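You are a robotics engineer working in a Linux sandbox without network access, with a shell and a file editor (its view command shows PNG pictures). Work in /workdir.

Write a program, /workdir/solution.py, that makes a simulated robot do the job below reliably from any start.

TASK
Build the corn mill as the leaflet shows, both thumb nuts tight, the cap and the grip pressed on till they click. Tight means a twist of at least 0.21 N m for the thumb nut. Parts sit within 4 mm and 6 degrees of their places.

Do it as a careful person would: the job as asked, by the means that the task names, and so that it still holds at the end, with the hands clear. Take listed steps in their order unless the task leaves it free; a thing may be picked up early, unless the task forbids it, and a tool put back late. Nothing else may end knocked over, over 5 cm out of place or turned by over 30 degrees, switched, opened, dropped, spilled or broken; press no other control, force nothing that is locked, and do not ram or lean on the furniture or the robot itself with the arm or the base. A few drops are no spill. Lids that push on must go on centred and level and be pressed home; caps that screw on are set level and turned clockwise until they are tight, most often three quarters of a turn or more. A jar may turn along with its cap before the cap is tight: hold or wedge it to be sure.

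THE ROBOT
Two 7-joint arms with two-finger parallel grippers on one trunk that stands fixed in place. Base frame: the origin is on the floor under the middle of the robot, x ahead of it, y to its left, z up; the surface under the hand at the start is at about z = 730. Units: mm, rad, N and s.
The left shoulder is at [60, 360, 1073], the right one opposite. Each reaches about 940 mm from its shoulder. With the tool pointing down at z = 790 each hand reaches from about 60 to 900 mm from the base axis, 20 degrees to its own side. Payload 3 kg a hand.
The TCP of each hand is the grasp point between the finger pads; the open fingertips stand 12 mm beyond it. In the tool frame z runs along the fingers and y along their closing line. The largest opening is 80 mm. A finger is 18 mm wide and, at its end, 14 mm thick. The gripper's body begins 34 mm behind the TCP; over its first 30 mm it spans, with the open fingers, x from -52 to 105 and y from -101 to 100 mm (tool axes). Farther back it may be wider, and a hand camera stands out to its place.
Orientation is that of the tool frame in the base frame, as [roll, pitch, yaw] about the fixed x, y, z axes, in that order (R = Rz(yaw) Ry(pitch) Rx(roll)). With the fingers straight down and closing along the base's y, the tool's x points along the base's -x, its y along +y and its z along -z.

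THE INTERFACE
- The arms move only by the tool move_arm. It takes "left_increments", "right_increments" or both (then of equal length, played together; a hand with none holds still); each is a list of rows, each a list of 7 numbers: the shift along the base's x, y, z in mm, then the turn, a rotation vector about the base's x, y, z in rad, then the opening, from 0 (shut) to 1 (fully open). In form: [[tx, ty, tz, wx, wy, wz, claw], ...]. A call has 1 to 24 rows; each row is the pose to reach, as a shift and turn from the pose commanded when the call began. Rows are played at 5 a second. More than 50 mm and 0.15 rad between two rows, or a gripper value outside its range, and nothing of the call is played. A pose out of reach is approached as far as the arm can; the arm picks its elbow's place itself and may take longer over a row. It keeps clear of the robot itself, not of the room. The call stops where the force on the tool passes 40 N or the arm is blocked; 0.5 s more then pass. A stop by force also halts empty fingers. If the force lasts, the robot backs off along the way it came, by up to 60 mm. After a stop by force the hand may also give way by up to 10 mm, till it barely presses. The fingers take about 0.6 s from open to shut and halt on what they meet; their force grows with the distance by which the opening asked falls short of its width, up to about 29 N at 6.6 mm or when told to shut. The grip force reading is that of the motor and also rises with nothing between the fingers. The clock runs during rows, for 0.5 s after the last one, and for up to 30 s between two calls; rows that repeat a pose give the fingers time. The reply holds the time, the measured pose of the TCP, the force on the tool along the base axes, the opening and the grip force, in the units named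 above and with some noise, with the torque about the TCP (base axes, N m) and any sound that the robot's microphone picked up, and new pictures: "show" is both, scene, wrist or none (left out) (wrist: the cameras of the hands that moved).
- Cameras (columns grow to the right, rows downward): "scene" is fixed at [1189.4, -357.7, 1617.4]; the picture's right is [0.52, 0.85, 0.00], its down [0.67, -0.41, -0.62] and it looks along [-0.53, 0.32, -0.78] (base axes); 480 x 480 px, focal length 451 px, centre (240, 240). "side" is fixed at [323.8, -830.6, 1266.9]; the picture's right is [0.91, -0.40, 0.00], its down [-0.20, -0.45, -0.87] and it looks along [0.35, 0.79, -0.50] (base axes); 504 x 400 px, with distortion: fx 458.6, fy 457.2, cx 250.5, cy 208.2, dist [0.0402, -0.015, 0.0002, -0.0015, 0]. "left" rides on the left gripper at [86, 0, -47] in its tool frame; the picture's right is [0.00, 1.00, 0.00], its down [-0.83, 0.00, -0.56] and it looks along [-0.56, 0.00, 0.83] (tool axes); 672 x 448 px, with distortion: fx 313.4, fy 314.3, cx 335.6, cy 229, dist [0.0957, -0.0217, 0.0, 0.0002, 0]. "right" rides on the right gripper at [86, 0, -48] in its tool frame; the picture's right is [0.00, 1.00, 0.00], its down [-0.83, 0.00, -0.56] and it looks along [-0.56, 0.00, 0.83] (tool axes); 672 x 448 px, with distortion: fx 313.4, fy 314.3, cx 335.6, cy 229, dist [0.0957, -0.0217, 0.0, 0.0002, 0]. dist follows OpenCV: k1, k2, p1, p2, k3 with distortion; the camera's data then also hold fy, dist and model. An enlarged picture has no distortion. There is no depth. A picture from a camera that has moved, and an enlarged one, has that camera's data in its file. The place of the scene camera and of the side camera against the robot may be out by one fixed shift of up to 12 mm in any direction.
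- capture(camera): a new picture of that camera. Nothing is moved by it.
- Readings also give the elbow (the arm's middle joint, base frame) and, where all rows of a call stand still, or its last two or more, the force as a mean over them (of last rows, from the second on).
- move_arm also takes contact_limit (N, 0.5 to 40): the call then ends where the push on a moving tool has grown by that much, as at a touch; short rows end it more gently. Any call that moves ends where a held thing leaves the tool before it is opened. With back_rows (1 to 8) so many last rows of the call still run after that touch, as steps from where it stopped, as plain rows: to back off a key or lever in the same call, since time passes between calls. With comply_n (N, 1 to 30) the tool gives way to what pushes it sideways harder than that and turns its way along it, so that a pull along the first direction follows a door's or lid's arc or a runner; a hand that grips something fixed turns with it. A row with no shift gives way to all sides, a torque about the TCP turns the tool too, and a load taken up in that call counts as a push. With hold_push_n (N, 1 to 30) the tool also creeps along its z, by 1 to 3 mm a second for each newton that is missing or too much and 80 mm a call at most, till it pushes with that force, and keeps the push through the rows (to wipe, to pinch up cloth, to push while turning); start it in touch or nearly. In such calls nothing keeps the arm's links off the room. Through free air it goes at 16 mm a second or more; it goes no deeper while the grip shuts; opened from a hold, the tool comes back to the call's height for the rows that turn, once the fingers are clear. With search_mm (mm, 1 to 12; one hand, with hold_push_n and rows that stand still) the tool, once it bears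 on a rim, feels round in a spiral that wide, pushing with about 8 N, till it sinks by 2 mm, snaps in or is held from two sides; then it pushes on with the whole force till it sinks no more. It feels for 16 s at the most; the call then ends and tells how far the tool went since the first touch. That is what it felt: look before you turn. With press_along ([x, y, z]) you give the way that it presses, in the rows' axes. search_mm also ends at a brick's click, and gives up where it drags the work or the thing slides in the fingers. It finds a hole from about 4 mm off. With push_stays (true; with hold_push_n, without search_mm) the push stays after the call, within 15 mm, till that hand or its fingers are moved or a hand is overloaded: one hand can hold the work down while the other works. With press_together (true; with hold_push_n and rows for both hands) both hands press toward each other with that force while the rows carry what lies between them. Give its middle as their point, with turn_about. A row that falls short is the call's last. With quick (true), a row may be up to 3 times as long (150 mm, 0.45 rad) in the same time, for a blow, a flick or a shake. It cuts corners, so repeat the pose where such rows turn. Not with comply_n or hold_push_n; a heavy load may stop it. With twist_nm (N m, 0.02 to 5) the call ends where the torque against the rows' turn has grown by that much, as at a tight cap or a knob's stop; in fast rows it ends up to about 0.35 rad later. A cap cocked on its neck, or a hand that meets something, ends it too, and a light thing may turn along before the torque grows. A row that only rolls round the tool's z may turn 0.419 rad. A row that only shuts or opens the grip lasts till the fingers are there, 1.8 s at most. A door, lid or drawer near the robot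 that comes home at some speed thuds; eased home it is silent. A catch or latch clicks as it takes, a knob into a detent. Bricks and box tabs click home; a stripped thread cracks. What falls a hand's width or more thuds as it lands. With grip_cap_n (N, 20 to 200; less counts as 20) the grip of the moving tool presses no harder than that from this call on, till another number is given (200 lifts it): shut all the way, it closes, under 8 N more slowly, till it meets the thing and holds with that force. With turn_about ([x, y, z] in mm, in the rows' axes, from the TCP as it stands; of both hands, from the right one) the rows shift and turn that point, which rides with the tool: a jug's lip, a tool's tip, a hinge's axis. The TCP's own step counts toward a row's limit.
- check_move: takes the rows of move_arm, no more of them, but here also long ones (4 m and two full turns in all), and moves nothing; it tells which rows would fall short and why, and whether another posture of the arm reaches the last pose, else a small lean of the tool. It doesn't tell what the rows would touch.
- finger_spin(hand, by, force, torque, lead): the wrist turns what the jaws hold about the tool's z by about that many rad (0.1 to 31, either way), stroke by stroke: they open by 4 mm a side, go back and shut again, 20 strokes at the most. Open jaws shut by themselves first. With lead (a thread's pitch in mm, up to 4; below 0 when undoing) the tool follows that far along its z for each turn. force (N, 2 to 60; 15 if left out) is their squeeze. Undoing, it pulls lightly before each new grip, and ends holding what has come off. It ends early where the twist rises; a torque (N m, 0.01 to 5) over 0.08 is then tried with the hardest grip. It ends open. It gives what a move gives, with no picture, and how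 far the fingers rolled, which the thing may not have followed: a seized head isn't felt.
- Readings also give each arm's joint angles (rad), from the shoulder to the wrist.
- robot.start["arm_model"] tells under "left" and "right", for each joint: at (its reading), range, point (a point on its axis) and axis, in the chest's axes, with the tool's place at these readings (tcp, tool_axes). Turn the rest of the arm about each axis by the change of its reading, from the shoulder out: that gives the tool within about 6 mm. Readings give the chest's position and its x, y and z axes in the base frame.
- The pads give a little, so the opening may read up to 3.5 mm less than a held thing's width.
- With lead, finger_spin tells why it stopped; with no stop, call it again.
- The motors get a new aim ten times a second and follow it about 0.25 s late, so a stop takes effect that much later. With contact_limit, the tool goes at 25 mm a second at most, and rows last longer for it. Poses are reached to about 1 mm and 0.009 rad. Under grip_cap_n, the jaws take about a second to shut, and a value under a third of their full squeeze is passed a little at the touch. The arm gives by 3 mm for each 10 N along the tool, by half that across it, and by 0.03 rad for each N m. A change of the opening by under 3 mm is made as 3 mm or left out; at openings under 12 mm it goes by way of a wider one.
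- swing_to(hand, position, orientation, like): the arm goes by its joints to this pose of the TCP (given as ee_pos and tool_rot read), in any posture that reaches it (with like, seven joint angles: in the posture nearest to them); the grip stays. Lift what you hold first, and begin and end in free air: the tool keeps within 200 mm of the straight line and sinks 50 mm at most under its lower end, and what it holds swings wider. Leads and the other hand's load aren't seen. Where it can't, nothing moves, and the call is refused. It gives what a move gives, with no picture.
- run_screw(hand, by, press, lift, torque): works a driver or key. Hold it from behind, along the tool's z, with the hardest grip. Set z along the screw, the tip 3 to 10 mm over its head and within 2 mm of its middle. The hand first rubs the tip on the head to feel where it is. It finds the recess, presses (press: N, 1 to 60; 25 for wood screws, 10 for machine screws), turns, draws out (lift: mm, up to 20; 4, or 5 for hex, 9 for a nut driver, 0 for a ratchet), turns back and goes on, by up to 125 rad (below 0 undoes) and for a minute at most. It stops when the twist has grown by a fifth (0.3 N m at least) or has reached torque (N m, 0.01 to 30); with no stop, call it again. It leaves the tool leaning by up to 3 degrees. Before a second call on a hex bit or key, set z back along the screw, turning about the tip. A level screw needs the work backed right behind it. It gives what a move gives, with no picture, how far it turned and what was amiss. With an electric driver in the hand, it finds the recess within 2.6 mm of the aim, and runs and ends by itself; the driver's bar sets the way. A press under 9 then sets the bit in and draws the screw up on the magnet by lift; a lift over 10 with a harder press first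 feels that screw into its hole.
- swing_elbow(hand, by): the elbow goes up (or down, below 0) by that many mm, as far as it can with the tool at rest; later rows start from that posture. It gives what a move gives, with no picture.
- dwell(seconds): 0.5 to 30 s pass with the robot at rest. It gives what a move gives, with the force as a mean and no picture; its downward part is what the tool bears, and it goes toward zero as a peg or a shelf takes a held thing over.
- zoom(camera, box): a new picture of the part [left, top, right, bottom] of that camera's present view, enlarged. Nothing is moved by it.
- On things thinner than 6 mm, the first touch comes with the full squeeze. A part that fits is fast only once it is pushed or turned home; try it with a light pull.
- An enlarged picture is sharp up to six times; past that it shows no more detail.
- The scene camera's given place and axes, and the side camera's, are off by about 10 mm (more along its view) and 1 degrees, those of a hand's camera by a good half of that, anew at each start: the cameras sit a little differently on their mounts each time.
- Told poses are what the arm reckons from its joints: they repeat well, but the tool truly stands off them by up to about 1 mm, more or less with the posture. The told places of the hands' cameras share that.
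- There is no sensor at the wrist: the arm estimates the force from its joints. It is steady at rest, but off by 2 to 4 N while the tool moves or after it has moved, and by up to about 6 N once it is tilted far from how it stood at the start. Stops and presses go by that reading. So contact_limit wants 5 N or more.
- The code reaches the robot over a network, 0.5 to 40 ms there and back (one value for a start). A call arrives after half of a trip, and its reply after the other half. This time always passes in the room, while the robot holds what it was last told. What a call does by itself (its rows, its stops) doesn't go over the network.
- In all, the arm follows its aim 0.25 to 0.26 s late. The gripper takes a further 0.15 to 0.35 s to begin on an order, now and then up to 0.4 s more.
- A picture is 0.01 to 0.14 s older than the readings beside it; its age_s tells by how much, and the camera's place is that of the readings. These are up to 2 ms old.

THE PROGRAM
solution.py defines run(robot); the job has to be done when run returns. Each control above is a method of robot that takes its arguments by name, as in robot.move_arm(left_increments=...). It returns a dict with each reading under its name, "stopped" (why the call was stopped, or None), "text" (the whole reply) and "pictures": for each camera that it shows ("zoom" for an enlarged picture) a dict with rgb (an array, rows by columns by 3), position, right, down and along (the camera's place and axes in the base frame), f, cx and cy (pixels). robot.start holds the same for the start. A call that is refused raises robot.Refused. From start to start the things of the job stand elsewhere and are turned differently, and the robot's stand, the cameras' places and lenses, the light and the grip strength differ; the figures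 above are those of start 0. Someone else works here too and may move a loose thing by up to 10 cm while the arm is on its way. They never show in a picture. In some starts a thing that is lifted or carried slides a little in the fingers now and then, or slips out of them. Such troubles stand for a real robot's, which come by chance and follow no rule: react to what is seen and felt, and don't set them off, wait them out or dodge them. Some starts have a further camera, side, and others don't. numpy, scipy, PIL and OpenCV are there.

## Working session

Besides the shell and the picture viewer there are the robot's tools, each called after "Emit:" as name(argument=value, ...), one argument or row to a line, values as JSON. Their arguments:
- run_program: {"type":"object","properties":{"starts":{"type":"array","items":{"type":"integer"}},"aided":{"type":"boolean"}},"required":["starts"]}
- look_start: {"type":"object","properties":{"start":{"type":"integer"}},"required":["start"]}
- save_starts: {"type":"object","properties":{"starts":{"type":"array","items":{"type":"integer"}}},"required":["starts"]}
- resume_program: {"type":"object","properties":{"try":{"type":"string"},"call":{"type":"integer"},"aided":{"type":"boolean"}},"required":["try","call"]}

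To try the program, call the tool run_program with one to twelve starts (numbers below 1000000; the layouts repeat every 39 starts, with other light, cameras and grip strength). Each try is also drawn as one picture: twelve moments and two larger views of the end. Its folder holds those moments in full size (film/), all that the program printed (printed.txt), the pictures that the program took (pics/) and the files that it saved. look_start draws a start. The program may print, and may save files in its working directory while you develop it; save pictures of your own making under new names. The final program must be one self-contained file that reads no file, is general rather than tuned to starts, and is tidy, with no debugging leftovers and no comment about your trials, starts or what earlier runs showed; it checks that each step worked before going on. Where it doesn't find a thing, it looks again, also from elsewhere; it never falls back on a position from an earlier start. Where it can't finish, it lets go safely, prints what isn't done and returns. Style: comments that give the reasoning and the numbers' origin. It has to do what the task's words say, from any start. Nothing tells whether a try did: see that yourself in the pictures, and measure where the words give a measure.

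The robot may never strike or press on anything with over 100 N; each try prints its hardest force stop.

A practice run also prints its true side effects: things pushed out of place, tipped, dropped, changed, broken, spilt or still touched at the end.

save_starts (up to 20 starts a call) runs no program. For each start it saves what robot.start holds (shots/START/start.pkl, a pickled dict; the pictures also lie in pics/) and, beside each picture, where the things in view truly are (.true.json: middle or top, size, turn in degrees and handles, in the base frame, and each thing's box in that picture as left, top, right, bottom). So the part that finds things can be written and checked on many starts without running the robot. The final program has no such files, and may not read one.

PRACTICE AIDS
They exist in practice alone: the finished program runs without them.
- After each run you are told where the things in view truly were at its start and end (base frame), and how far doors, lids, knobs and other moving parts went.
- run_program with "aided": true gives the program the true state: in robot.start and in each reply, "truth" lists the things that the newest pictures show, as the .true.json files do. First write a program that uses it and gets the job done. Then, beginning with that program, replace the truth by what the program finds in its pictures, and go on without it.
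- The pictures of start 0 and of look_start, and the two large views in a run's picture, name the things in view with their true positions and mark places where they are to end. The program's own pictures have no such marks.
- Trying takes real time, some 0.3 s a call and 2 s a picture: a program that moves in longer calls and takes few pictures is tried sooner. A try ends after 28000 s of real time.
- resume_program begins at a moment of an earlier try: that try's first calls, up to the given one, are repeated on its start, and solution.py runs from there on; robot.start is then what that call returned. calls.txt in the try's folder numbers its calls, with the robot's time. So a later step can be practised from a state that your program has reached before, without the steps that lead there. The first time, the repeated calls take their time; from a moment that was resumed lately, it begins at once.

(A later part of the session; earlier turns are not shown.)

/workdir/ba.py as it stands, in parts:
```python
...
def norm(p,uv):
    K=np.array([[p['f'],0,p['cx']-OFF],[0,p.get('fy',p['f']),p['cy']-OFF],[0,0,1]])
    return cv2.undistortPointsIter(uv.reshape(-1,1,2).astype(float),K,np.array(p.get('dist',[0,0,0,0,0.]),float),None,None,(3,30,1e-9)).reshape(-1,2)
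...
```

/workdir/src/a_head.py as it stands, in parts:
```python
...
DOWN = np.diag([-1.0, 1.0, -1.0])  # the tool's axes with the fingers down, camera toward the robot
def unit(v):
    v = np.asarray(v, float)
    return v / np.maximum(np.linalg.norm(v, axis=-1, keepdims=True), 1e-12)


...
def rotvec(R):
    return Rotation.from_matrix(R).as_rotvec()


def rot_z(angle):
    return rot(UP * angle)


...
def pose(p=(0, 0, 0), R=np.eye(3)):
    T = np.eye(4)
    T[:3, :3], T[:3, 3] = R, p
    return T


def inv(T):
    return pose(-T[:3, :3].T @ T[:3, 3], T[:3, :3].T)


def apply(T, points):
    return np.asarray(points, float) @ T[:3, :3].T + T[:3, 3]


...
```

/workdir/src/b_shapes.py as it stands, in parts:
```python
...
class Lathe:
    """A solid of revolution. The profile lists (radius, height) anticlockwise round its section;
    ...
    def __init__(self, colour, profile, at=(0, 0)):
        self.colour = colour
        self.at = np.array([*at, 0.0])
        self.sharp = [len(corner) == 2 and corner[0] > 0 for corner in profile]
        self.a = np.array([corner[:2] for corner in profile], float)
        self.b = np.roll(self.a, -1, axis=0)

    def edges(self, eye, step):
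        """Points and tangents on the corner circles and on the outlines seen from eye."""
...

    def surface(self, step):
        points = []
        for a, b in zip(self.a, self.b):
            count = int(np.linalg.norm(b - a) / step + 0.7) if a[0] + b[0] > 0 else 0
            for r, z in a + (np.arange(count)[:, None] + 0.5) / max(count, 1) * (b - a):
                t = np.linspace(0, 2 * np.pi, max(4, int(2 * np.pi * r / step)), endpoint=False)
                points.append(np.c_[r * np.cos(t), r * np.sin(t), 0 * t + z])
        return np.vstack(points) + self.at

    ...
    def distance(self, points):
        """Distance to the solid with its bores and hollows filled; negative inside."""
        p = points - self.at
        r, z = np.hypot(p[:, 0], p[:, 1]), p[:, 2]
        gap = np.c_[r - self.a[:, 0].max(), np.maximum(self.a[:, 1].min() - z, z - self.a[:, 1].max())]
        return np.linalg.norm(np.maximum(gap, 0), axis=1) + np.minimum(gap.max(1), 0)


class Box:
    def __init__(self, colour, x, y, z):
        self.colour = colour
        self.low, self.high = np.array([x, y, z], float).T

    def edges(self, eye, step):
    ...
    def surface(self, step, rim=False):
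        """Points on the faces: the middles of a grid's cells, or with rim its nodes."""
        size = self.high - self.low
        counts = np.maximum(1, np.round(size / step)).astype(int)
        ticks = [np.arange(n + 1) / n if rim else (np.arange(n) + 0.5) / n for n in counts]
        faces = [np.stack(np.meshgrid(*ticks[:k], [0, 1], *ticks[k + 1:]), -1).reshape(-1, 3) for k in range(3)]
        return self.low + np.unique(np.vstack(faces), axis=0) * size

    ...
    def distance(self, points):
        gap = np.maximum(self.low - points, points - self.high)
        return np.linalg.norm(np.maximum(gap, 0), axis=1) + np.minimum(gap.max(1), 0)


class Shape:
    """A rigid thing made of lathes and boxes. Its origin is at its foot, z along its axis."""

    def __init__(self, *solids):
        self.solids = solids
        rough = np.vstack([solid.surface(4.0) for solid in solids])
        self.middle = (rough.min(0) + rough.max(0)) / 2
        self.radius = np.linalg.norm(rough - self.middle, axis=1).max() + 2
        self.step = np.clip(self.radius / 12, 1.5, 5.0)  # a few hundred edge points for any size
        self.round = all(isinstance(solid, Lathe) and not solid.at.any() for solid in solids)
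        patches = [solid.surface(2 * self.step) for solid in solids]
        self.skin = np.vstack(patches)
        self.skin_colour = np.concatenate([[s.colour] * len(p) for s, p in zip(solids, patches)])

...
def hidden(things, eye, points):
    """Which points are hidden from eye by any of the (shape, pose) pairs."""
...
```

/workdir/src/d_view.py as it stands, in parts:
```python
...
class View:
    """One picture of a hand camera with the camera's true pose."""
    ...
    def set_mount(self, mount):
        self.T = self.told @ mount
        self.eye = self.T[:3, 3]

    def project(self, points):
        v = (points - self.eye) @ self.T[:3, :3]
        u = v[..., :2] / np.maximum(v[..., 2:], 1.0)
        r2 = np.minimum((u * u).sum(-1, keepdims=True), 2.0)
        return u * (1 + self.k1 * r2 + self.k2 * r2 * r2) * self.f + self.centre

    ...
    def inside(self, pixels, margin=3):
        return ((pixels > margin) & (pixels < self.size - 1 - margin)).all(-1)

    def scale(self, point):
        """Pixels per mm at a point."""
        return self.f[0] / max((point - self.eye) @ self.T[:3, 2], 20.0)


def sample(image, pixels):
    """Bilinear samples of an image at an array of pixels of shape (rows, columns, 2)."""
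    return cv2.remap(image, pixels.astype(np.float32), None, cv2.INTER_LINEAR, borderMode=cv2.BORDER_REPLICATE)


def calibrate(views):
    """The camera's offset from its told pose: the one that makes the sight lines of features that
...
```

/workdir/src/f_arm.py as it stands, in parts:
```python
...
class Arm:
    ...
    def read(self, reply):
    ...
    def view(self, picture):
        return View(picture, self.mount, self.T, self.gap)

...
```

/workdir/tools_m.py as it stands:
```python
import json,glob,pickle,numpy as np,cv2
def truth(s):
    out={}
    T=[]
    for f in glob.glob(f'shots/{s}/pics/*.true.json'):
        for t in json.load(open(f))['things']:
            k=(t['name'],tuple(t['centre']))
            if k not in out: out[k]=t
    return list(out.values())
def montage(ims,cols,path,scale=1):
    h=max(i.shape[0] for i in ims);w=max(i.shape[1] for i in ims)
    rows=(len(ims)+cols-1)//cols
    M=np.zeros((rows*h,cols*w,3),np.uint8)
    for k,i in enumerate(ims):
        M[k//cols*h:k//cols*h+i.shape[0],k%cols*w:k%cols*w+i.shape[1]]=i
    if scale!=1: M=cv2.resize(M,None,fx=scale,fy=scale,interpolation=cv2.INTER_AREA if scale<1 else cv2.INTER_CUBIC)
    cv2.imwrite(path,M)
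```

```bash
cd /workdir; cat > src/e_fit.py <<'E'
def fingers(view):
    """The two fingers as things that hide what lies behind them, a little larger than they are."""
    if view.tool is None:
        return []
    return [(FINGER, view.tool @ pose(R=rot_z(turn)) @ pose((0, view.gap / 2, 0))) for turn in (0, np.pi)]


def visible(view, points, things):
    keep = view.inside(view.project(points)) & ((points - view.eye) @ view.T[:3, 2] > 20)
    keep[keep] = ~hidden(list(things) + fingers(view), view.eye, points[keep])
    return keep


def model_edges(view, shape, T, others):
    """The visible edge points of a shape: in its own frame, as pixels, and their normals there."""
    local, tangents = shape.edges(apply(inv(T), view.eye))
    keep = visible(view, apply(T, local), [(shape, T), *others])
    local, tangents = local[keep], tangents[keep]
    pixels = view.project(apply(T, local))
    along = unit(view.project(apply(T, local + 0.1 * tangents)) - pixels)
    return local, pixels, along[:, ::-1] * [-1, 1]


def nearest_edges(view, pixels, normals, reach):
    """Looks across each model edge, up to reach pixels either way. Returns the offset of the
    best step in colour there and its weight, from 0 (none) to 1 (a clear step)."""
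    pitch = max(0.5, reach / 14)
    offsets = np.arange(-int(reach / pitch) - 3, int(reach / pitch) + 4) * pitch
    across = pixels[:, None] + offsets[:, None] * normals[:, None]
    along = normals[:, None, ::-1] * [-1, 1]
    profile = sum(sample(view.log, across + k * along) for k in (-3, -1.5, 0, 1.5, 3)) / 5
    span = 2 if pitch < 0.8 else 1
    step = np.linalg.norm(profile[:, 2 * span:] - profile[:, :-2 * span], axis=2)
    offsets = offsets[span:-span][1:-1]
    peak = (step[:, 1:-1] >= step[:, :-2]) & (step[:, 1:-1] > step[:, 2:])
    weight = np.clip((step[:, 1:-1] - 0.025) / 0.1, 0, 1) * peak
    merit = weight * np.sqrt(np.minimum(step[:, 1:-1], 0.4)) * np.exp(-1.2 * (offsets / reach) ** 2)
    rows, best = np.arange(len(step)), merit.argmax(1)
    before, top, after = (step[rows, best + k] for k in range(3))
    fine = np.clip(0.5 * (before - after) / np.minimum(before - 2 * top + after, -1e-6), -0.5, 0.5)
    return offsets[best] + fine * pitch, weight[rows, best]


E
cat > src/c_parts.py <<'E'
FINGER = Shape(Box("black", (-10.5, 10.5), (-1, 16), (-12, 13.5)), Box("steel", (-12, 12), (0, 34), (-40, -8)))


E
cat > dev.py <<'E'
import glob,pickle
exec(''.join(open(f).read() for f in sorted(glob.glob('src/[a-z]_*.py'))))
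from tools_m import truth,montage
np.set_printoptions(suppress=True,precision=2,linewidth=200)
def mkview(d):
    v=View.__new__(View); v.__dict__.update(d); v.log=cv2.GaussianBlur(np.log(v.rgb.astype(np.float32)+25),(0,0),.8); return v
def draw(v,shape,T,others=(),gam=.7):
    im=(255*(v.rgb[...,::-1]/255.)**gam).astype(np.uint8).copy()
    for u in model_edges(v,shape,T,others)[1]: cv2.circle(im,tuple((u*8).astype(int).tolist()),8,(255,0,255),-1,cv2.LINE_AA,3)
    return im
E
cat > geo.py <<'E'
from dev import *
import sys,os
LOG=pickle.load(open('runs/008_start0/log.pkl','rb'))
for l in LOG: l['V']=mkview(l['v'])
if not os.path.exists('cal8.pkl'):
    cal={}
    for side in('left','right'):
        m,pl,miss=calibrate([l['V'] for l in LOG if l['side']==side and l['tag']=='wide']); print(side,m[:3,3],np.degrees(rotvec(m[:3,:3])),len(pl),miss)
        m,pl,miss=calibrate([l['V'] for l in LOG if l['side']==side and l['tag'] in('wide','bed','runner','bridge')]); print(side,m[:3,3],np.degrees(rotvec(m[:3,:3])),len(pl),miss); cal[side]=m
    pickle.dump(cal,open('cal8.pkl','wb'))
cal=pickle.load(open('cal8.pkl','rb'))
for l in LOG: l['V'].set_mount(cal[l['side']])
def coords(sh,P):
    out=[]
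    for p in P:
        best=None
        for i,s in enumerate(sh.solids):
            if isinstance(s,Lathe):
                q=p-s.at; rz=np.array([np.hypot(*q[:2]),q[2]]); d=s.b-s.a; t=np.clip(((rz-s.a)*d).sum(1)/(d*d).sum(1),0,1)
                e=np.linalg.norm(s.a+t[:,None]*d-rz,axis=1); k=e.argmin(); c=(e[k],i,(k,t[k],np.arctan2(q[1],q[0])))
            else: c=(abs(s.distance(p[None])[0]),i,(p-s.low)/(s.high-s.low))
            if best is None or c[0]<best[0]: best=c
        out.append((best[1],*best[2]))
    return np.array(out).reshape(-1,4)
def place(solids,C):
    P=np.zeros((len(C),3))
    for i,s in enumerate(solids):
        m=C[:,0]==i; c=C[m,1:]
        if isinstance(s,Lathe):
            k=c[:,0].astype(int); rz=s.a[k]+c[:,1:2]*(s.b[k]-s.a[k]); P[m]=np.c_[rz[:,0]*np.cos(c[:,2]),rz[:,0]*np.sin(c[:,2]),rz[:,1]]+s.at
        else: P[m]=s.low+c*(s.high-s.low)
    return P
def measure(tags,build,g,p0,yaw=0,views=None,reaches=(3,3,2,2,1.2,1.2,.7,.7,.5)):
    V=views or [l['V'] for l in LOG if l['tag'] in tags]; names=list(g); n=len(names)
    x=np.r_[[g[k] for k in names],0,0,0,0,np.zeros(3*len(V))].astype(float); x0=x.copy()
    def Ts(x): return [pose(np.array(p0)+x[n:n+3]+x[n+4+3*i:n+7+3*i],rot_z(np.radians(yaw+x[n+3]))) for i in range(len(V))]
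    for it,reach in enumerate(reaches):
        sh=Shape(*build(**dict(zip(names,x)))); M=[]
        for v,T in zip(V,Ts(x)):
            loc,px,nr=model_edges(v,sh,T,[]); sc=v.scale(apply(T,sh.middle))
            if len(loc)<3: M.append(None); continue
            o,w=nearest_edges(v,px,nr,max(reach*sc,2)); M.append((coords(sh,loc),px+o[:,None]*nr,nr,w,sc))
        def res(x):
            so=build(**dict(zip(names,x)))
            r=[((v.project(apply(T,place(so,m[0])))-m[1])*m[2]).sum(1)*m[3]/m[4] for v,T,m in zip(V,Ts(x),M) if m]
            return np.r_[np.concatenate(r),(x[:n]-x0[:n])*(.06 if it>1 else 1),x[n+3]*.01,x[n+4:]*.3]
        x=least_squares(res,x,loss='cauchy',f_scale=reach/4,max_nfev=12).x
    sh=Shape(*build(**dict(zip(names,x))))
    print(tags,{k:round(float(a),2) for k,a in zip(names,x)},'dpose',x[n:n+4],'views',abs(x[n+4:]).max().round(2))
    return [draw(v,sh,T) for v,T in zip(V,Ts(x))]
ims=[]
def go(*a,k=(0,-1),**kw):
    if len(sys.argv)>1 and a[0][0] not in sys.argv: return
    r=measure(*a,**kw); ims.extend(r[i] for i in k)
if __name__=='__main__':
  go(['bed'],lambda R,h,r,H,b:[Lathe('',[(b,0),(R,0),(R,h),(r,h),(r,H),(b,H)])],dict(R=55,h=22,r=12,H=42,b=6.4),(768,186,742),k=(0,))
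  go(['runner'],lambda R,h,r,H,b,s,sh:[Lathe('',[(s,0),(R,0),(R,h),(r,h),(r,H),(b,H),(b,sh),(s,sh)])],dict(R=55,h=22,r=26,H=42,b=21,s=13,sh=8),(791,342,742),k=(1,))
  go(['pan'],lambda R,H,r,h,b:[Lathe('',[(b,0),(R,0),(R,H),(r,H),(r,h),(b,h)])],dict(R=82,H=34,r=80,h=2.5,b=23),(567,204,742),k=(0,))
  go(['bush'],lambda R,H,r,h,b:[Lathe('',[(b,0),(r,0),(r,h),(R,h),(R,H),(b,H)])],dict(R=15.5,H=19,r=9.7,h=9,b=6.4),(526,384,742),k=(1,))
  go(['shaft'],lambda r,H,c,R,h:[Lathe('',[(0,0),(r,0),(r,H-c),(r-c,H),(0,H)]),Lathe('',[(r+.6,0),(R,0),(R,h),(r+.6,h)])],dict(r=6,H=141,c=1.5,R=13,h=26),(639,352,742),k=(0,))
  go(['hopper'],lambda R,H,r,h,n,nh,ni:[Lathe('',[(ni,0),(n,0),(n,nh),(R,h),(R,H),(r,H),(r,h+1),(ni,nh+1)])],dict(R=64.5,H=50,r=62.5,h=43,n=29,nh=14,ni=27),(534,-269,742),k=(0,2))
  go(['nut'],lambda R,H,r,h,b:[Lathe('',[(b,0),(r,0),(r,h),(R,h),(R,H),(b,H)])],dict(R=14.2,H=16,r=8,h=4,b=4.2),(672,-206,742),k=(0,))
  go(['cap'],lambda R,H,c:[Lathe('',[(0,0),(R,0),(R,H-c),(R-c,H),(0,H)])],dict(R=12,H=18,c=2),(797,-204,742),k=(0,))
  go(['grip'],lambda R,H,c:[Lathe('',[(0,0),(R,0),(R,H-c),(R-c,H),(0,H)])],dict(R=12,H=42,c=2),(660,-264,742),k=(0,))
  go(['crank'],lambda R,H,b,w,h,L,d,r,P:[Lathe('',[(b,0),(R,0),(R,H),(b,H)]),Box('',(12,L),(-w,w),(0,h)),Lathe('',[(0,h),(r,h),(r,P-1.5),(r-1,P),(0,P)],(d,0))],dict(R=14.5,H=20,b=6.4,w=8,h=12,L=73.5,d=65,r=4,P=40),(633-29.5*np.cos(np.radians(22)),-465-29.5*np.sin(np.radians(22)),742),yaw=22,k=(0,1))
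  go(['bridge'],lambda L,w,h,d,b,c:[Box('',(-L,L),(-w,w),(0,h))]+[Lathe('',[(r,h-.1),(r+.01,h-.1,0),(r+.01,h,0),(r,h,0)],(x,0)) for x,r in((-d,b),(0,c),(d,b))],dict(L=124,w=16,h=10,d=110,b=4.7,c=10),(780,-34,750),yaw=-91,k=(0,))
  go(['boss','stud','stud2'],lambda L,w,h,R,bh,c,r,ph,d,p0,p1,ps,s,H:[Box('',(-L,L),(-w,w),(0,h)),Lathe('',[(0,h),(R,h,0),(R,bh-c),(R-c,bh),(r,bh),(r,ph-1.5),(r-1.5,ph),(0,ph)])]+[Lathe('',[(0,h),(p0,h,0),(p1,ps),(s,ps),(s,H-1),(s-1,H),(0,H)],(x,0)) for x in(-d,d)],dict(L=125,w=60,h=18,R=22,bh=40,c=2,r=11,ph=54,d=110,p0=11,p1=8.5,ps=138,s=4,H=162),(645,-33,742),yaw=-91,k=(0,1,3))
  montage(ims,4,'m1.png',.75)
E
time python3 geo.py
```

```text
left [-2.08  0.56  9.42] [ 0.23 -0.01  0.16] 321 0.26071938533562644
left [-2.02  0.34  9.6 ] [ 0.22 -0.02  0.17] 752 0.20337198245466936
right [ 0.93  1.48 -7.98] [ 0.3  -0.39 -0.26] 677 0.3302961078472464
right [ 1.01  1.17 -7.97] [ 0.3  -0.4  -0.25] 979 0.29882089557394664
['bed'] {'R': 54.97, 'h': 21.91, 'r': 12.97, 'H': 41.98, 'b': 6.61} dpose [ 0.26 -0.13  1.14  0.07] views 0.14
['runner'] {'R': 54.94, 'h': 21.98, 'r': 26.93, 'H': 42.05, 'b': 21.79, 's': 13.82, 'sh': 3.69} dpose [ 1.17 -0.23  0.92  0.09] views 0.29
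['pan'] {'R': 82.03, 'H': 34.09, 'r': 79.01, 'h': 4.04, 'b': 22.61} dpose [ 0.3   0.28  1.2  -1.83] views 0.18
['bush'] {'R': 15.45, 'H': 18.93, 'r': 9.91, 'h': 8.87, 'b': 6.48} dpose [ 0.43 -0.17  1.29 -0.01] views 0.52
['shaft'] {'r': 5.98, 'H': 141.01, 'c': 1.52, 'R': 13.95, 'h': 25.91} dpose [0.98 0.46 1.24 0.01] views 0.22
['hopper'] {'R': 64.02, 'H': 49.82, 'r': 62.42, 'h': 43.09, 'n': 29.39, 'nh': 16.83, 'ni': 29.46} dpose [ 0.17 -0.26 -0.31 -1.14] views 0.72
['nut'] {'R': 14.66, 'H': 16.36, 'r': 8.04, 'h': 5.59, 'b': 4.25} dpose [ 1.19 -0.37 -0.78 -0.13] views 0.35
['cap'] {'R': 11.93, 'H': 17.93, 'c': 2.01} dpose [ 1.19 -1.35 -0.12 -6.16] views 0.37
['grip'] {'R': 11.95, 'H': 39.98, 'c': -0.02} dpose [ 0.33 -0.22 -0.39 -0.03] views 0.61
['crank'] {'R': 14.5, 'H': 20.27, 'b': 6.28, 'w': 8.31, 'h': 11.7, 'L': 73.74, 'd': 64.48, 'r': 4.72, 'P': 40.07} dpose [-0.17 -0.8  -0.98 -0.01] views 0.7Traceback (most recent call last):
  File "/workdir/geo.py", line 66, in <module>
    go(['bridge'],lambda L,w,h,d,b,c:[Box('',(-L,L),(-w,w),(0,h))]+[Lathe('',[(r,h-.1),(r+.01,h-.1,0),(r+.01,h,0),(r,h,0)],(x,0)) for x,r in((-d,b),(0,c),(d,b))],dict(L=124,w=16,h=10,d=110,b=4.7,c=10),(780,-34,750),yaw=-91,k=(0,))
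    ~~^^^^^^^^^^^^^^^^^^^^^^^^^^^^^^^^^^^^^^^^^^^^^^^^^^^^^^^^^^^^^^^^^^^^^^^^^^^^^^^^^^^^^^^^^^^^^^^^^^^^^^^^^^^^^^^^^^^^^^^^^^^^^^^^^^^^^^^^^^^^^^^^^^^^^^^^^^^^^^^^^^^^^^^^^^^^^^^^^^^^^^^^^^^^^^^^^^^^^^^^^^^^^^^^^^^^^^^^^^^^^^^^
  File "/workdir/geo.py", line 54, in go
    r=measure(*a,**kw); ims.extend(r[i] for i in k)
  File "/workdir/geo.py", line 38, in measure
    sh=Shape(*build(**dict(zip(names,x)))); M=[]
  File "<string>", line 207, in __init__
  File "<string>", line 135, in surface
    return _nx.concatenate(arrs, 0, dtype=dtype, casting=casting)
           ~~~~~~~~~~~~~~~^^^^^^^^^^^^^^^^^^^^^^^^^^^^^^^^^^^^^^^
ValueError: need at least one array to concatenate

real	0m25.429s
user	0m26.804s
sys	0m1.335s
```

View /workdir/m1.png

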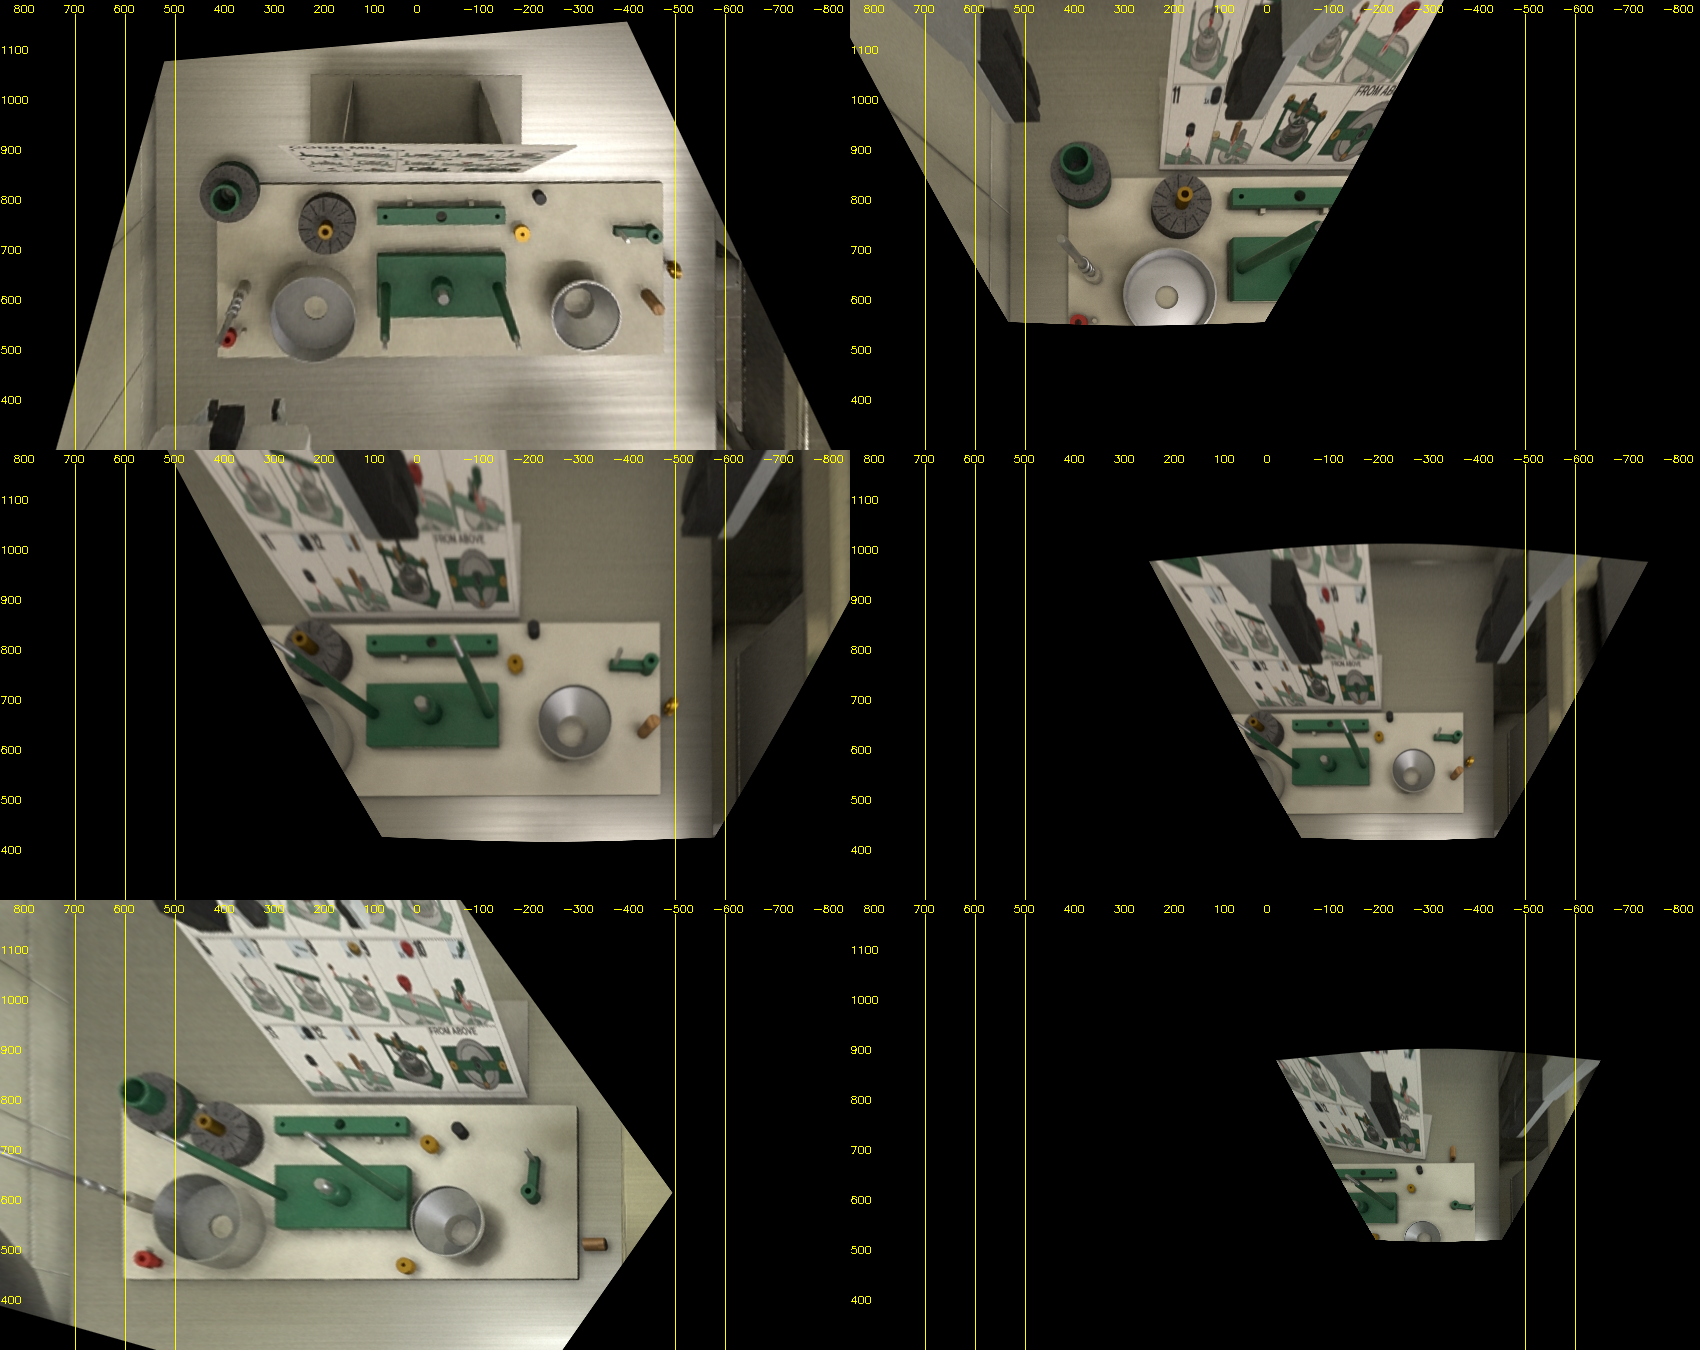

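```bash
cd /workdir; python3 - <<'E'
s=open('src/b_shapes.py').read()
s=s.replace("""    def surface(self, step):
        points = []
""","""    def surface(self, step):
        points = [np.zeros((0, 3))]
""")
s=s.replace("""    def __init__(self, *solids):""","""    def __init__(self, *solids):""")
s=s.replace("self.skin_colour = np.concatenate([[s.colour] * len(p) for s, p in zip(solids, patches)])","self.skin_colour = np.repeat([solid.colour for solid in solids], [len(p) for p in patches])")
open('src/b_shapes.py','w').write(s)
s=open('geo.py').read()
s=s.replace("dict(R=12,H=42,c=2),(660,-264,742),k=(0,))","dict(R=12,H=42,c=3),(660.3,-264.2,741.6),k=(0,),reaches=(1,1,.7,.7,.5))")
s=s.replace("dict(R=64.5,H=50,r=62.5,h=43,n=29,nh=14,ni=27)","dict(R=64.3,H=50,r=62.5,h=43,n=30,nh=16,ni=27.6)")
open('geo.py','w').write(s)
E
time python3 geo.py hopper nut grip crank bridge boss runner
```

```text
['runner'] {'R': 54.94, 'h': 21.98, 'r': 26.93, 'H': 42.05, 'b': 21.79, 's': 13.82, 'sh': 3.69} dpose [ 1.17 -0.23  0.92  0.09] views 0.29
['hopper'] {'R': 64.01, 'H': 49.93, 'r': 62.41, 'h': 43.2, 'n': 30.0, 'nh': 16.9, 'ni': 29.45} dpose [ 0.15 -0.26 -0.38 -0.9 ] views 0.71
['nut'] {'R': 14.66, 'H': 16.36, 'r': 8.04, 'h': 5.59, 'b': 4.25} dpose [ 1.19 -0.37 -0.78 -0.13] views 0.35
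['grip'] {'R': 12.38, 'H': 42.04, 'c': 2.04} dpose [ 0.05 -0.02  0.01  8.44] views 0.6
['crank'] {'R': 14.5, 'H': 20.27, 'b': 6.28, 'w': 8.31, 'h': 11.7, 'L': 73.74, 'd': 64.48, 'r': 4.72, 'P': 40.07} dpose [-0.17 -0.8  -0.98 -0.01] views 0.7
['bridge'] {'L': 124.05, 'w': 15.95, 'h': 9.5, 'd': 108.25, 'b': 4.58, 'c': 10.63} dpose [ 1.17 -1.08 -0.2   0.2 ] views 0.51
['boss', 'stud', 'stud2'] {'L': 124.21, 'w': 60.03, 'h': 9.15, 'R': 22.02, 'bh': 31.25, 'c': 2.94, 'r': 9.46, 'ph': 46.57, 'd': 108.22, 'p0': 10.98, 'p1': 7.98, 'ps': 133.14, 's': 3.98, 'H': 155.18} dpose [1.09 0.08 6.43 0.2 ] views 0.34
real	0m29.289s
user	0m30.185s
sys	0m0.450s
```

View /workdir/m1.png

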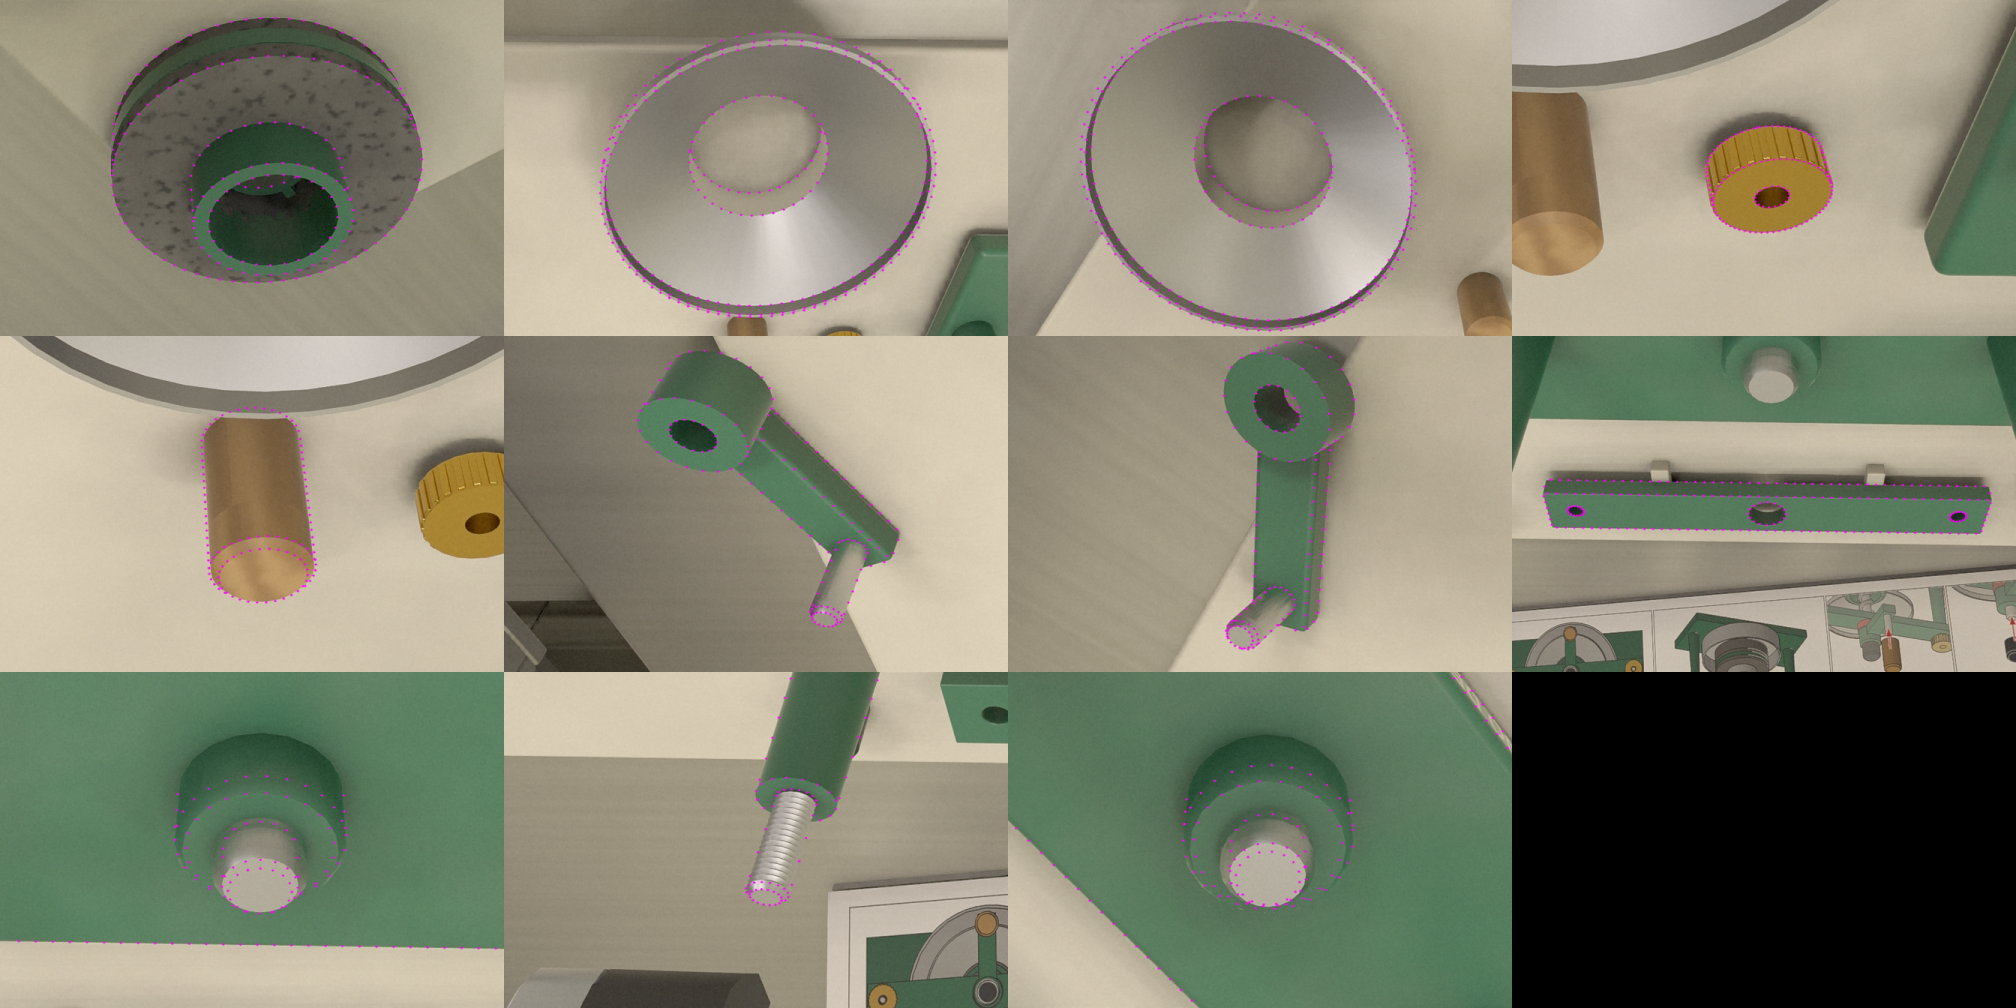

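```bash
cd /workdir; cat > geo2.py <<'E'
from geo import *
ims=[]
r=measure(['boss','stud','stud2'],lambda R,bh,c,c2,r,ph,pc,pr,d,p0,p1,ps,s,H,sc,h:[Box('',(-125,125),(-60,60),(0,h)),Lathe('',[(0,h),(R,h),(R,bh-c),(R-c2,bh),(r,bh),(r,ph-pc),(pr,ph),(0,ph)])]+[Lathe('',[(0,h),(p0,h,0),(p1,ps),(s,ps),(s,H-sc),(s-sc,H),(0,H)],(x,0)) for x in(-d,d)],dict(R=22,bh=38,c=2,c2=2,r=11,ph=52,pc=2,pr=9,d=108,p0=11,p1=8,ps=140,s=4,H=162,sc=1.3,h=16),(646,-33,741.6),yaw=-90.8,reaches=(1.2,1.2,1.2,.8,.8,.5,.5))
ims+=[r[0],r[3],r[4]]
r=measure(['hopper'],lambda R,H,r,h,hi,n,nh,ni,nb,nih:[Lathe('',[(nb,0),(n,0),(n,nh),(R,h),(R,H),(r,H),(r,hi),(ni,nih)])],dict(R=64.5,H=50,r=62.5,h=42,hi=44,n=30,nh=14,ni=27.7,nb=28.5,nih=16),(534.2,-269.2,741.6),reaches=(1.2,1.2,1.2,.8,.8,.5,.5))
ims+=r[1:4]
montage(ims,3,'m1.png',1)
E
python3 geo2.py
```

```text
['boss', 'stud', 'stud2'] {'R': 22.58, 'bh': 45.76, 'c': 6.16, 'c2': 2.0, 'r': 12.22, 'ph': 58.23, 'pc': 3.19, 'pr': 9.82, 'd': 108.93, 'p0': 11.04, 'p1': 8.01, 'ps': 147.91, 's': 4.03, 'H': 170.04, 'sc': 1.08, 'h': 23.91} dpose [ 0.77  0.01 -8.69 -0.01] views 8.59
['hopper'] {'R': 64.01, 'H': 49.9, 'r': 62.39, 'h': 44.02, 'hi': 44.15, 'n': 29.44, 'nh': 17.89, 'ni': 27.86, 'nb': 29.43, 'nih': 10.24} dpose [-0.06 -0.07  0.09 -0.72] views 0.74
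```

View /workdir/m1.png

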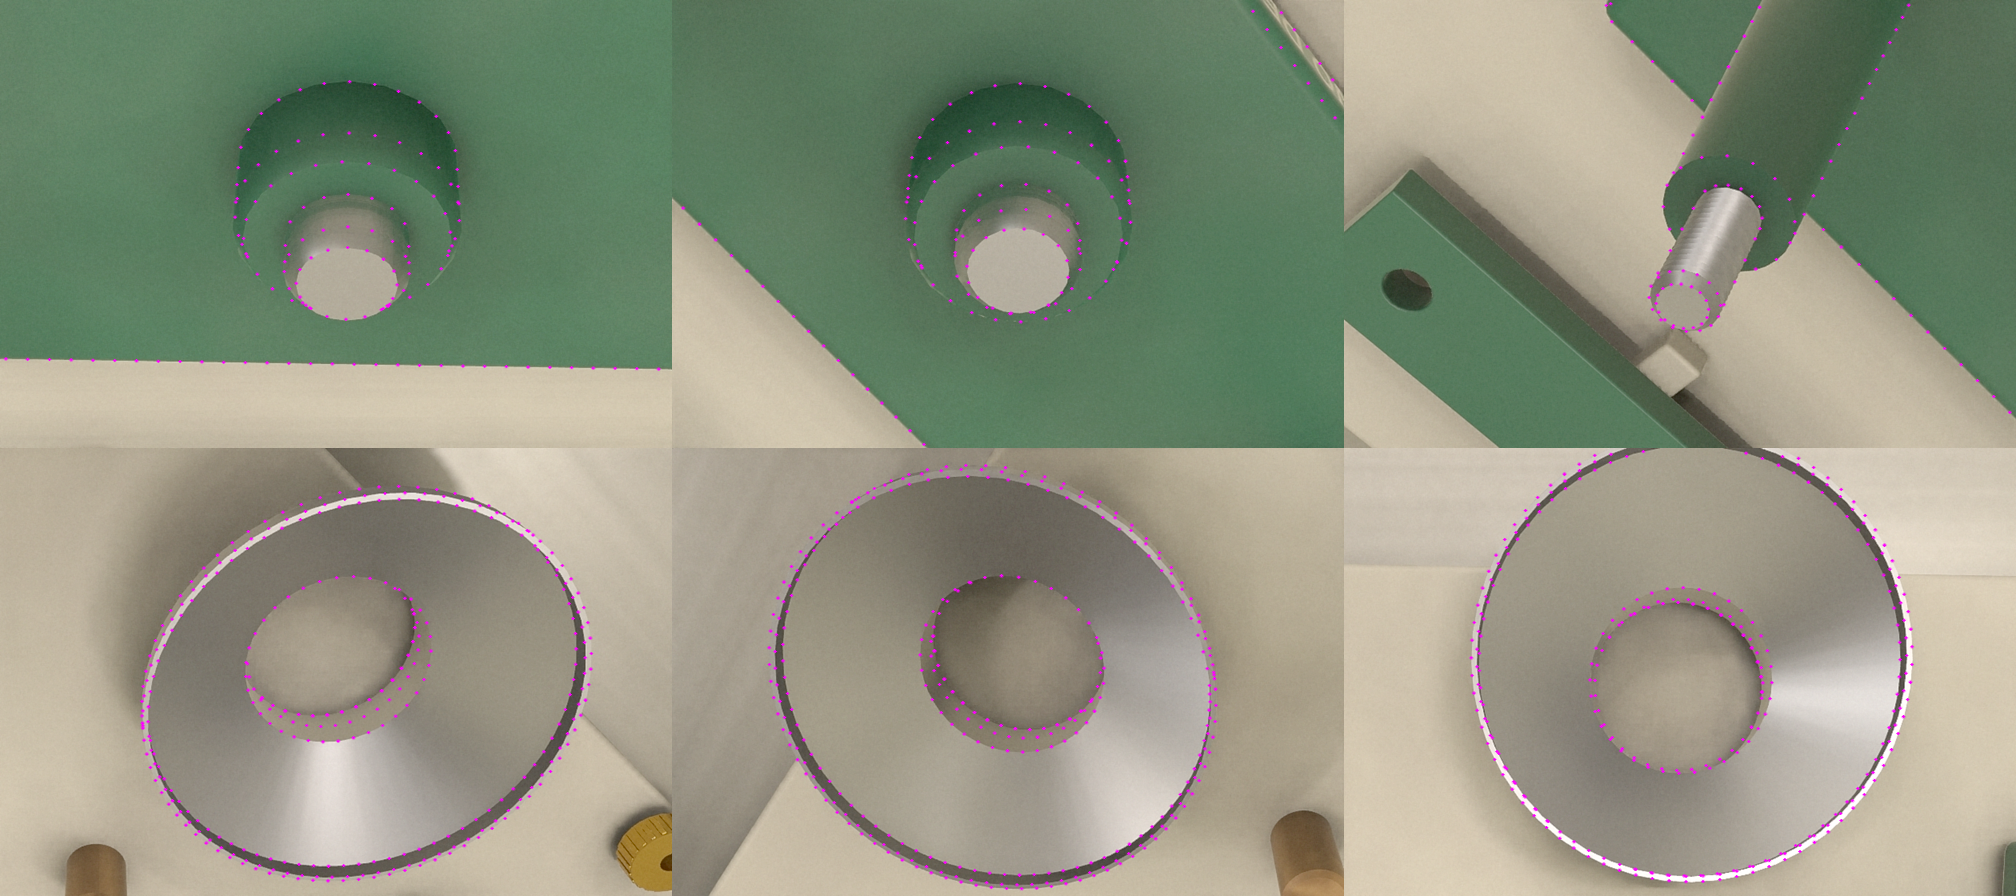

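```bash
cd /workdir
cat > src/c_parts.py <<'E'
# ----------------------------------------------------------------------------------------------
# The parts and the hand, in mm. The sizes were measured in enlarged, calibrated pictures.
# ----------------------------------------------------------------------------------------------

def bore_mouth(radius, z, at):
    """The mouth of a hole in a box: an edge to look for, with no body."""
    return Lathe("green", [(radius, z), (radius + 0.01, z, 0)], at)


def post(x):
    return [Lathe("green", [(0, 16), (11, 16, 0), (8, 140), (0, 140)], (x, 0)),
            Lathe("steel", [(0, 140), (4, 140), (4, 160.9, 0), (2.9, 162), (0, 162)], (x, 0))]


STUD_X, STUD_TOP, PIN_X = 108.0, 162.0, 65.0

SHAPES = {
    "base": Shape(Box("green", (-124.5, 124.5), (-59.5, 59.5), (0, 15.5)),
                  Lathe("green", [(0, 16), (22, 16), (22, 35, 0), (20.3, 38), (0, 38)]),
                  Lathe("steel", [(0, 38), (12, 38, 0), (12, 47, 0), (9.8, 50), (0, 50)]),
                  *post(-STUD_X), *post(STUD_X)),
    "pan": Shape(Lathe("steel", [(22.6, 0), (82, 0), (82, 34), (79, 34), (79, 4), (22.6, 4)])),
    "bed": Shape(Lathe("stone", [(12.6, 0), (55, 0), (55, 22), (13, 22, 0), (6.6, 22, 0), (6.6, 12, 0), (12.6, 12, 0)]),
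                 Lathe("brass", [(6.6, 22, 0), (13, 22), (13, 42), (6.6, 42)])),
    "runner": Shape(Lathe("stone", [(13.8, 0), (55, 0), (55, 22), (21.8, 22, 0), (21.8, 4, 0), (13.8, 4)]),
                    Lathe("green", [(21.8, 22, 0), (27, 22), (27, 42), (21.8, 42)])),
    "hopper": Shape(Lathe("steel", [(29.5, 0), (31.5, 0, 0), (31.5, 17, 0), (64.1, 43.5), (64.1, 50), (62.4, 50),
                                    (62.4, 44.1), (29.5, 17.8)])),
    # The feed screw's coil only hides things; it has no edge that a lathe would show.
    "shaft": Shape(Lathe("steel", [(0, 0), (4.5, 0), (6, 1.5, 0), (6, 139.5, 0), (4.5, 141), (0, 141)])),
    "bridge": Shape(Box("green", (-124, 124), (-16, 16), (0, 10)), bore_mouth(10.6, 10, (0, 0)),
                    bore_mouth(4.6, 10, (-STUD_X, 0)), bore_mouth(4.6, 10, (STUD_X, 0))),
    "nut": Shape(Lathe("brass", [(4.25, 0), (8, 0), (8, 5), (14.3, 5), (14.3, 16), (4.25, 16)])),
    "bush": Shape(Lathe("red", [(6.5, 0), (10, 0), (10, 9), (15.5, 9), (15.5, 19), (6.5, 19)])),
    "crank": Shape(Lathe("green", [(6.4, 0), (14.5, 0), (14.5, 20), (6.4, 20)]),
                   Box("green", (12, 73.7), (-8.5, 8.5), (0, 11.7)),
                   Lathe("steel", [(0, 12), (4.9, 12), (4.9, 38.5, 0), (3.6, 40), (0, 40)], (PIN_X, 0))),
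    "cap": Shape(Lathe("black", [(6.3, 0), (12, 0), (12, 16), (10, 18), (0, 18), (0, 12), (6.3, 12, 0)])),
    "grip": Shape(Lathe("wood", [(5.3, 0), (10.5, 0), (12, 2, 0), (12, 40, 0), (10, 42), (0, 42), (0, 29), (5.3, 29, 0)])),
}
BOARD = Shape(Box("cream", (-170, 170), (-440, 440), (-12, 0)))
TABLE_Z, BOARD_Z = 730.0, 742.0

FINGER = Shape(Box("black", (-10.5, 10.5), (-1, 16), (-12, 13.5)), Box("steel", (-12, 12), (0, 34), (-40, -8)))


E
sed -i '/feed screw.s coil only hides/d' src/c_parts.py
cat >> dev.py <<'E'
NAMES={'mill base':'base','masa pan':'pan','bed stone':'bed','runner stone':'runner','corn hopper':'hopper','feed shaft':'shaft','mill bridge':'bridge','red nylon bush':'bush','mill crank':'crank','thumb nut':'nut','black shaft cap':'cap','wooden grip':'grip'}
def true_poses(s):
    out=[]
    for t in truth(s):
        n=NAMES.get(t['name'])
        if n:
            R=rot_z(np.radians(t['yaw']-(90 if n=='crank' else 0))); out.append((n,pose(np.array(t['centre'])-R@SHAPES[n].middle,R),t['tilt']))
    return out
E
cat > t3.py <<'E'
from dev import *
import collections
D=collections.defaultdict(list)
for s in range(39):
    d=pickle.load(open(f'shots/{s}/start.pkl','rb')); TP=true_poses(s)
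    for h in('left','right'):
        v=View(d['pictures'][h],np.eye(4),pose(d[h+'_ee_pos'],DOWN)); im=cv2.GaussianBlur(v.rgb.astype(np.float32),(0,0),1.2)+4
        top=im[:300].reshape(-1,3); g=top[:,1]; white=np.median(top[g>np.percentile(g,60)],0)
        D['white'].append([*np.log(white[[0,2]]/white[1]),white[1]])
        L=np.log(im/white); F=np.dstack([L[...,0]-L[...,1],L[...,2]-L[...,1],L.max(2)])
        for n,T,tl in TP:
            if tl: continue
            sh=SHAPES[n]; P=apply(T,sh.skin); k=visible(v,P,[(SHAPES[a],b) for a,b,_ in TP])
            for c in set(sh.skin_colour):
                m=k&(sh.skin_colour==c)
                if m.sum()<15 or (c=='steel' and n not in('pan','hopper')): continue
                px=v.project(P[m]); best=None
                for dx,dy in itertools.product(range(-12,13,2),repeat=2):
                    f=sample(F,(px+[dx,dy])[None])[0]; e=np.linalg.norm(f*[2,2,.6],axis=1).mean()
                    if best is None or e>best[0]: best=(e,f)
                D[n+' '+c].append(np.median(best[1],0))
for k,v in sorted(D.items()): print(k.ljust(14),len(v),*np.percentile(v,[3,50,97],axis=0).T)
E
python3 t3.py
```

```text
base green     78 [-0.51 -0.49 -0.46] [-0.21 -0.19 -0.16] [-0.8  -0.65 -0.5 ]
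bed brass      43 [0.21 0.23 0.24] [-0.96 -0.87 -0.76] [-1.11 -0.92 -0.6 ]
bed stone      61 [0.   0.01 0.01] [-0.02  0.02  0.06] [-1.04 -0.79 -0.67]
bridge green   78 [-0.54 -0.5  -0.43] [-0.21 -0.2  -0.17] [-0.72 -0.62 -0.44]
bush red       22 [0.86 0.92 1.  ] [-0.09 -0.07 -0.03] [-0.39 -0.24 -0.07]
cap black      66 [-0.53 -0.    0.  ] [-0.25 -0.    0.02] [-1.42 -1.06 -0.59]
crank green    35 [-0.46 -0.39 -0.31] [-0.21 -0.18 -0.15] [-0.85 -0.76 -0.65]
grip wood      36 [0.17 0.2  0.22] [-0.34 -0.27 -0.22] [-0.69 -0.44 -0.32]
hopper steel   36 [-0.03 -0.02 -0.  ] [-0.07  0.03  0.07] [-0.83 -0.46 -0.27]
nut brass      95 [-0.53  0.23  0.24] [-1.04 -0.9  -0.3 ] [-1.02 -0.33 -0.04]
pan steel      46 [-0.03 -0.02 -0.  ] [-0.03  0.05  0.11] [-0.56 -0.21  0.17]
runner green   24 [-0.6  -0.53 -0.46] [-0.24 -0.21 -0.18] [-1.28 -1.12 -0.98]
runner stone   27 [-0.02 -0.    0.  ] [-0.05 -0.02  0.03] [-1.02 -0.8  -0.69]
white          78 [-0.01  0.04  0.09] [-0.2  -0.15 -0.09] [141.29 169.13 213.99]
```

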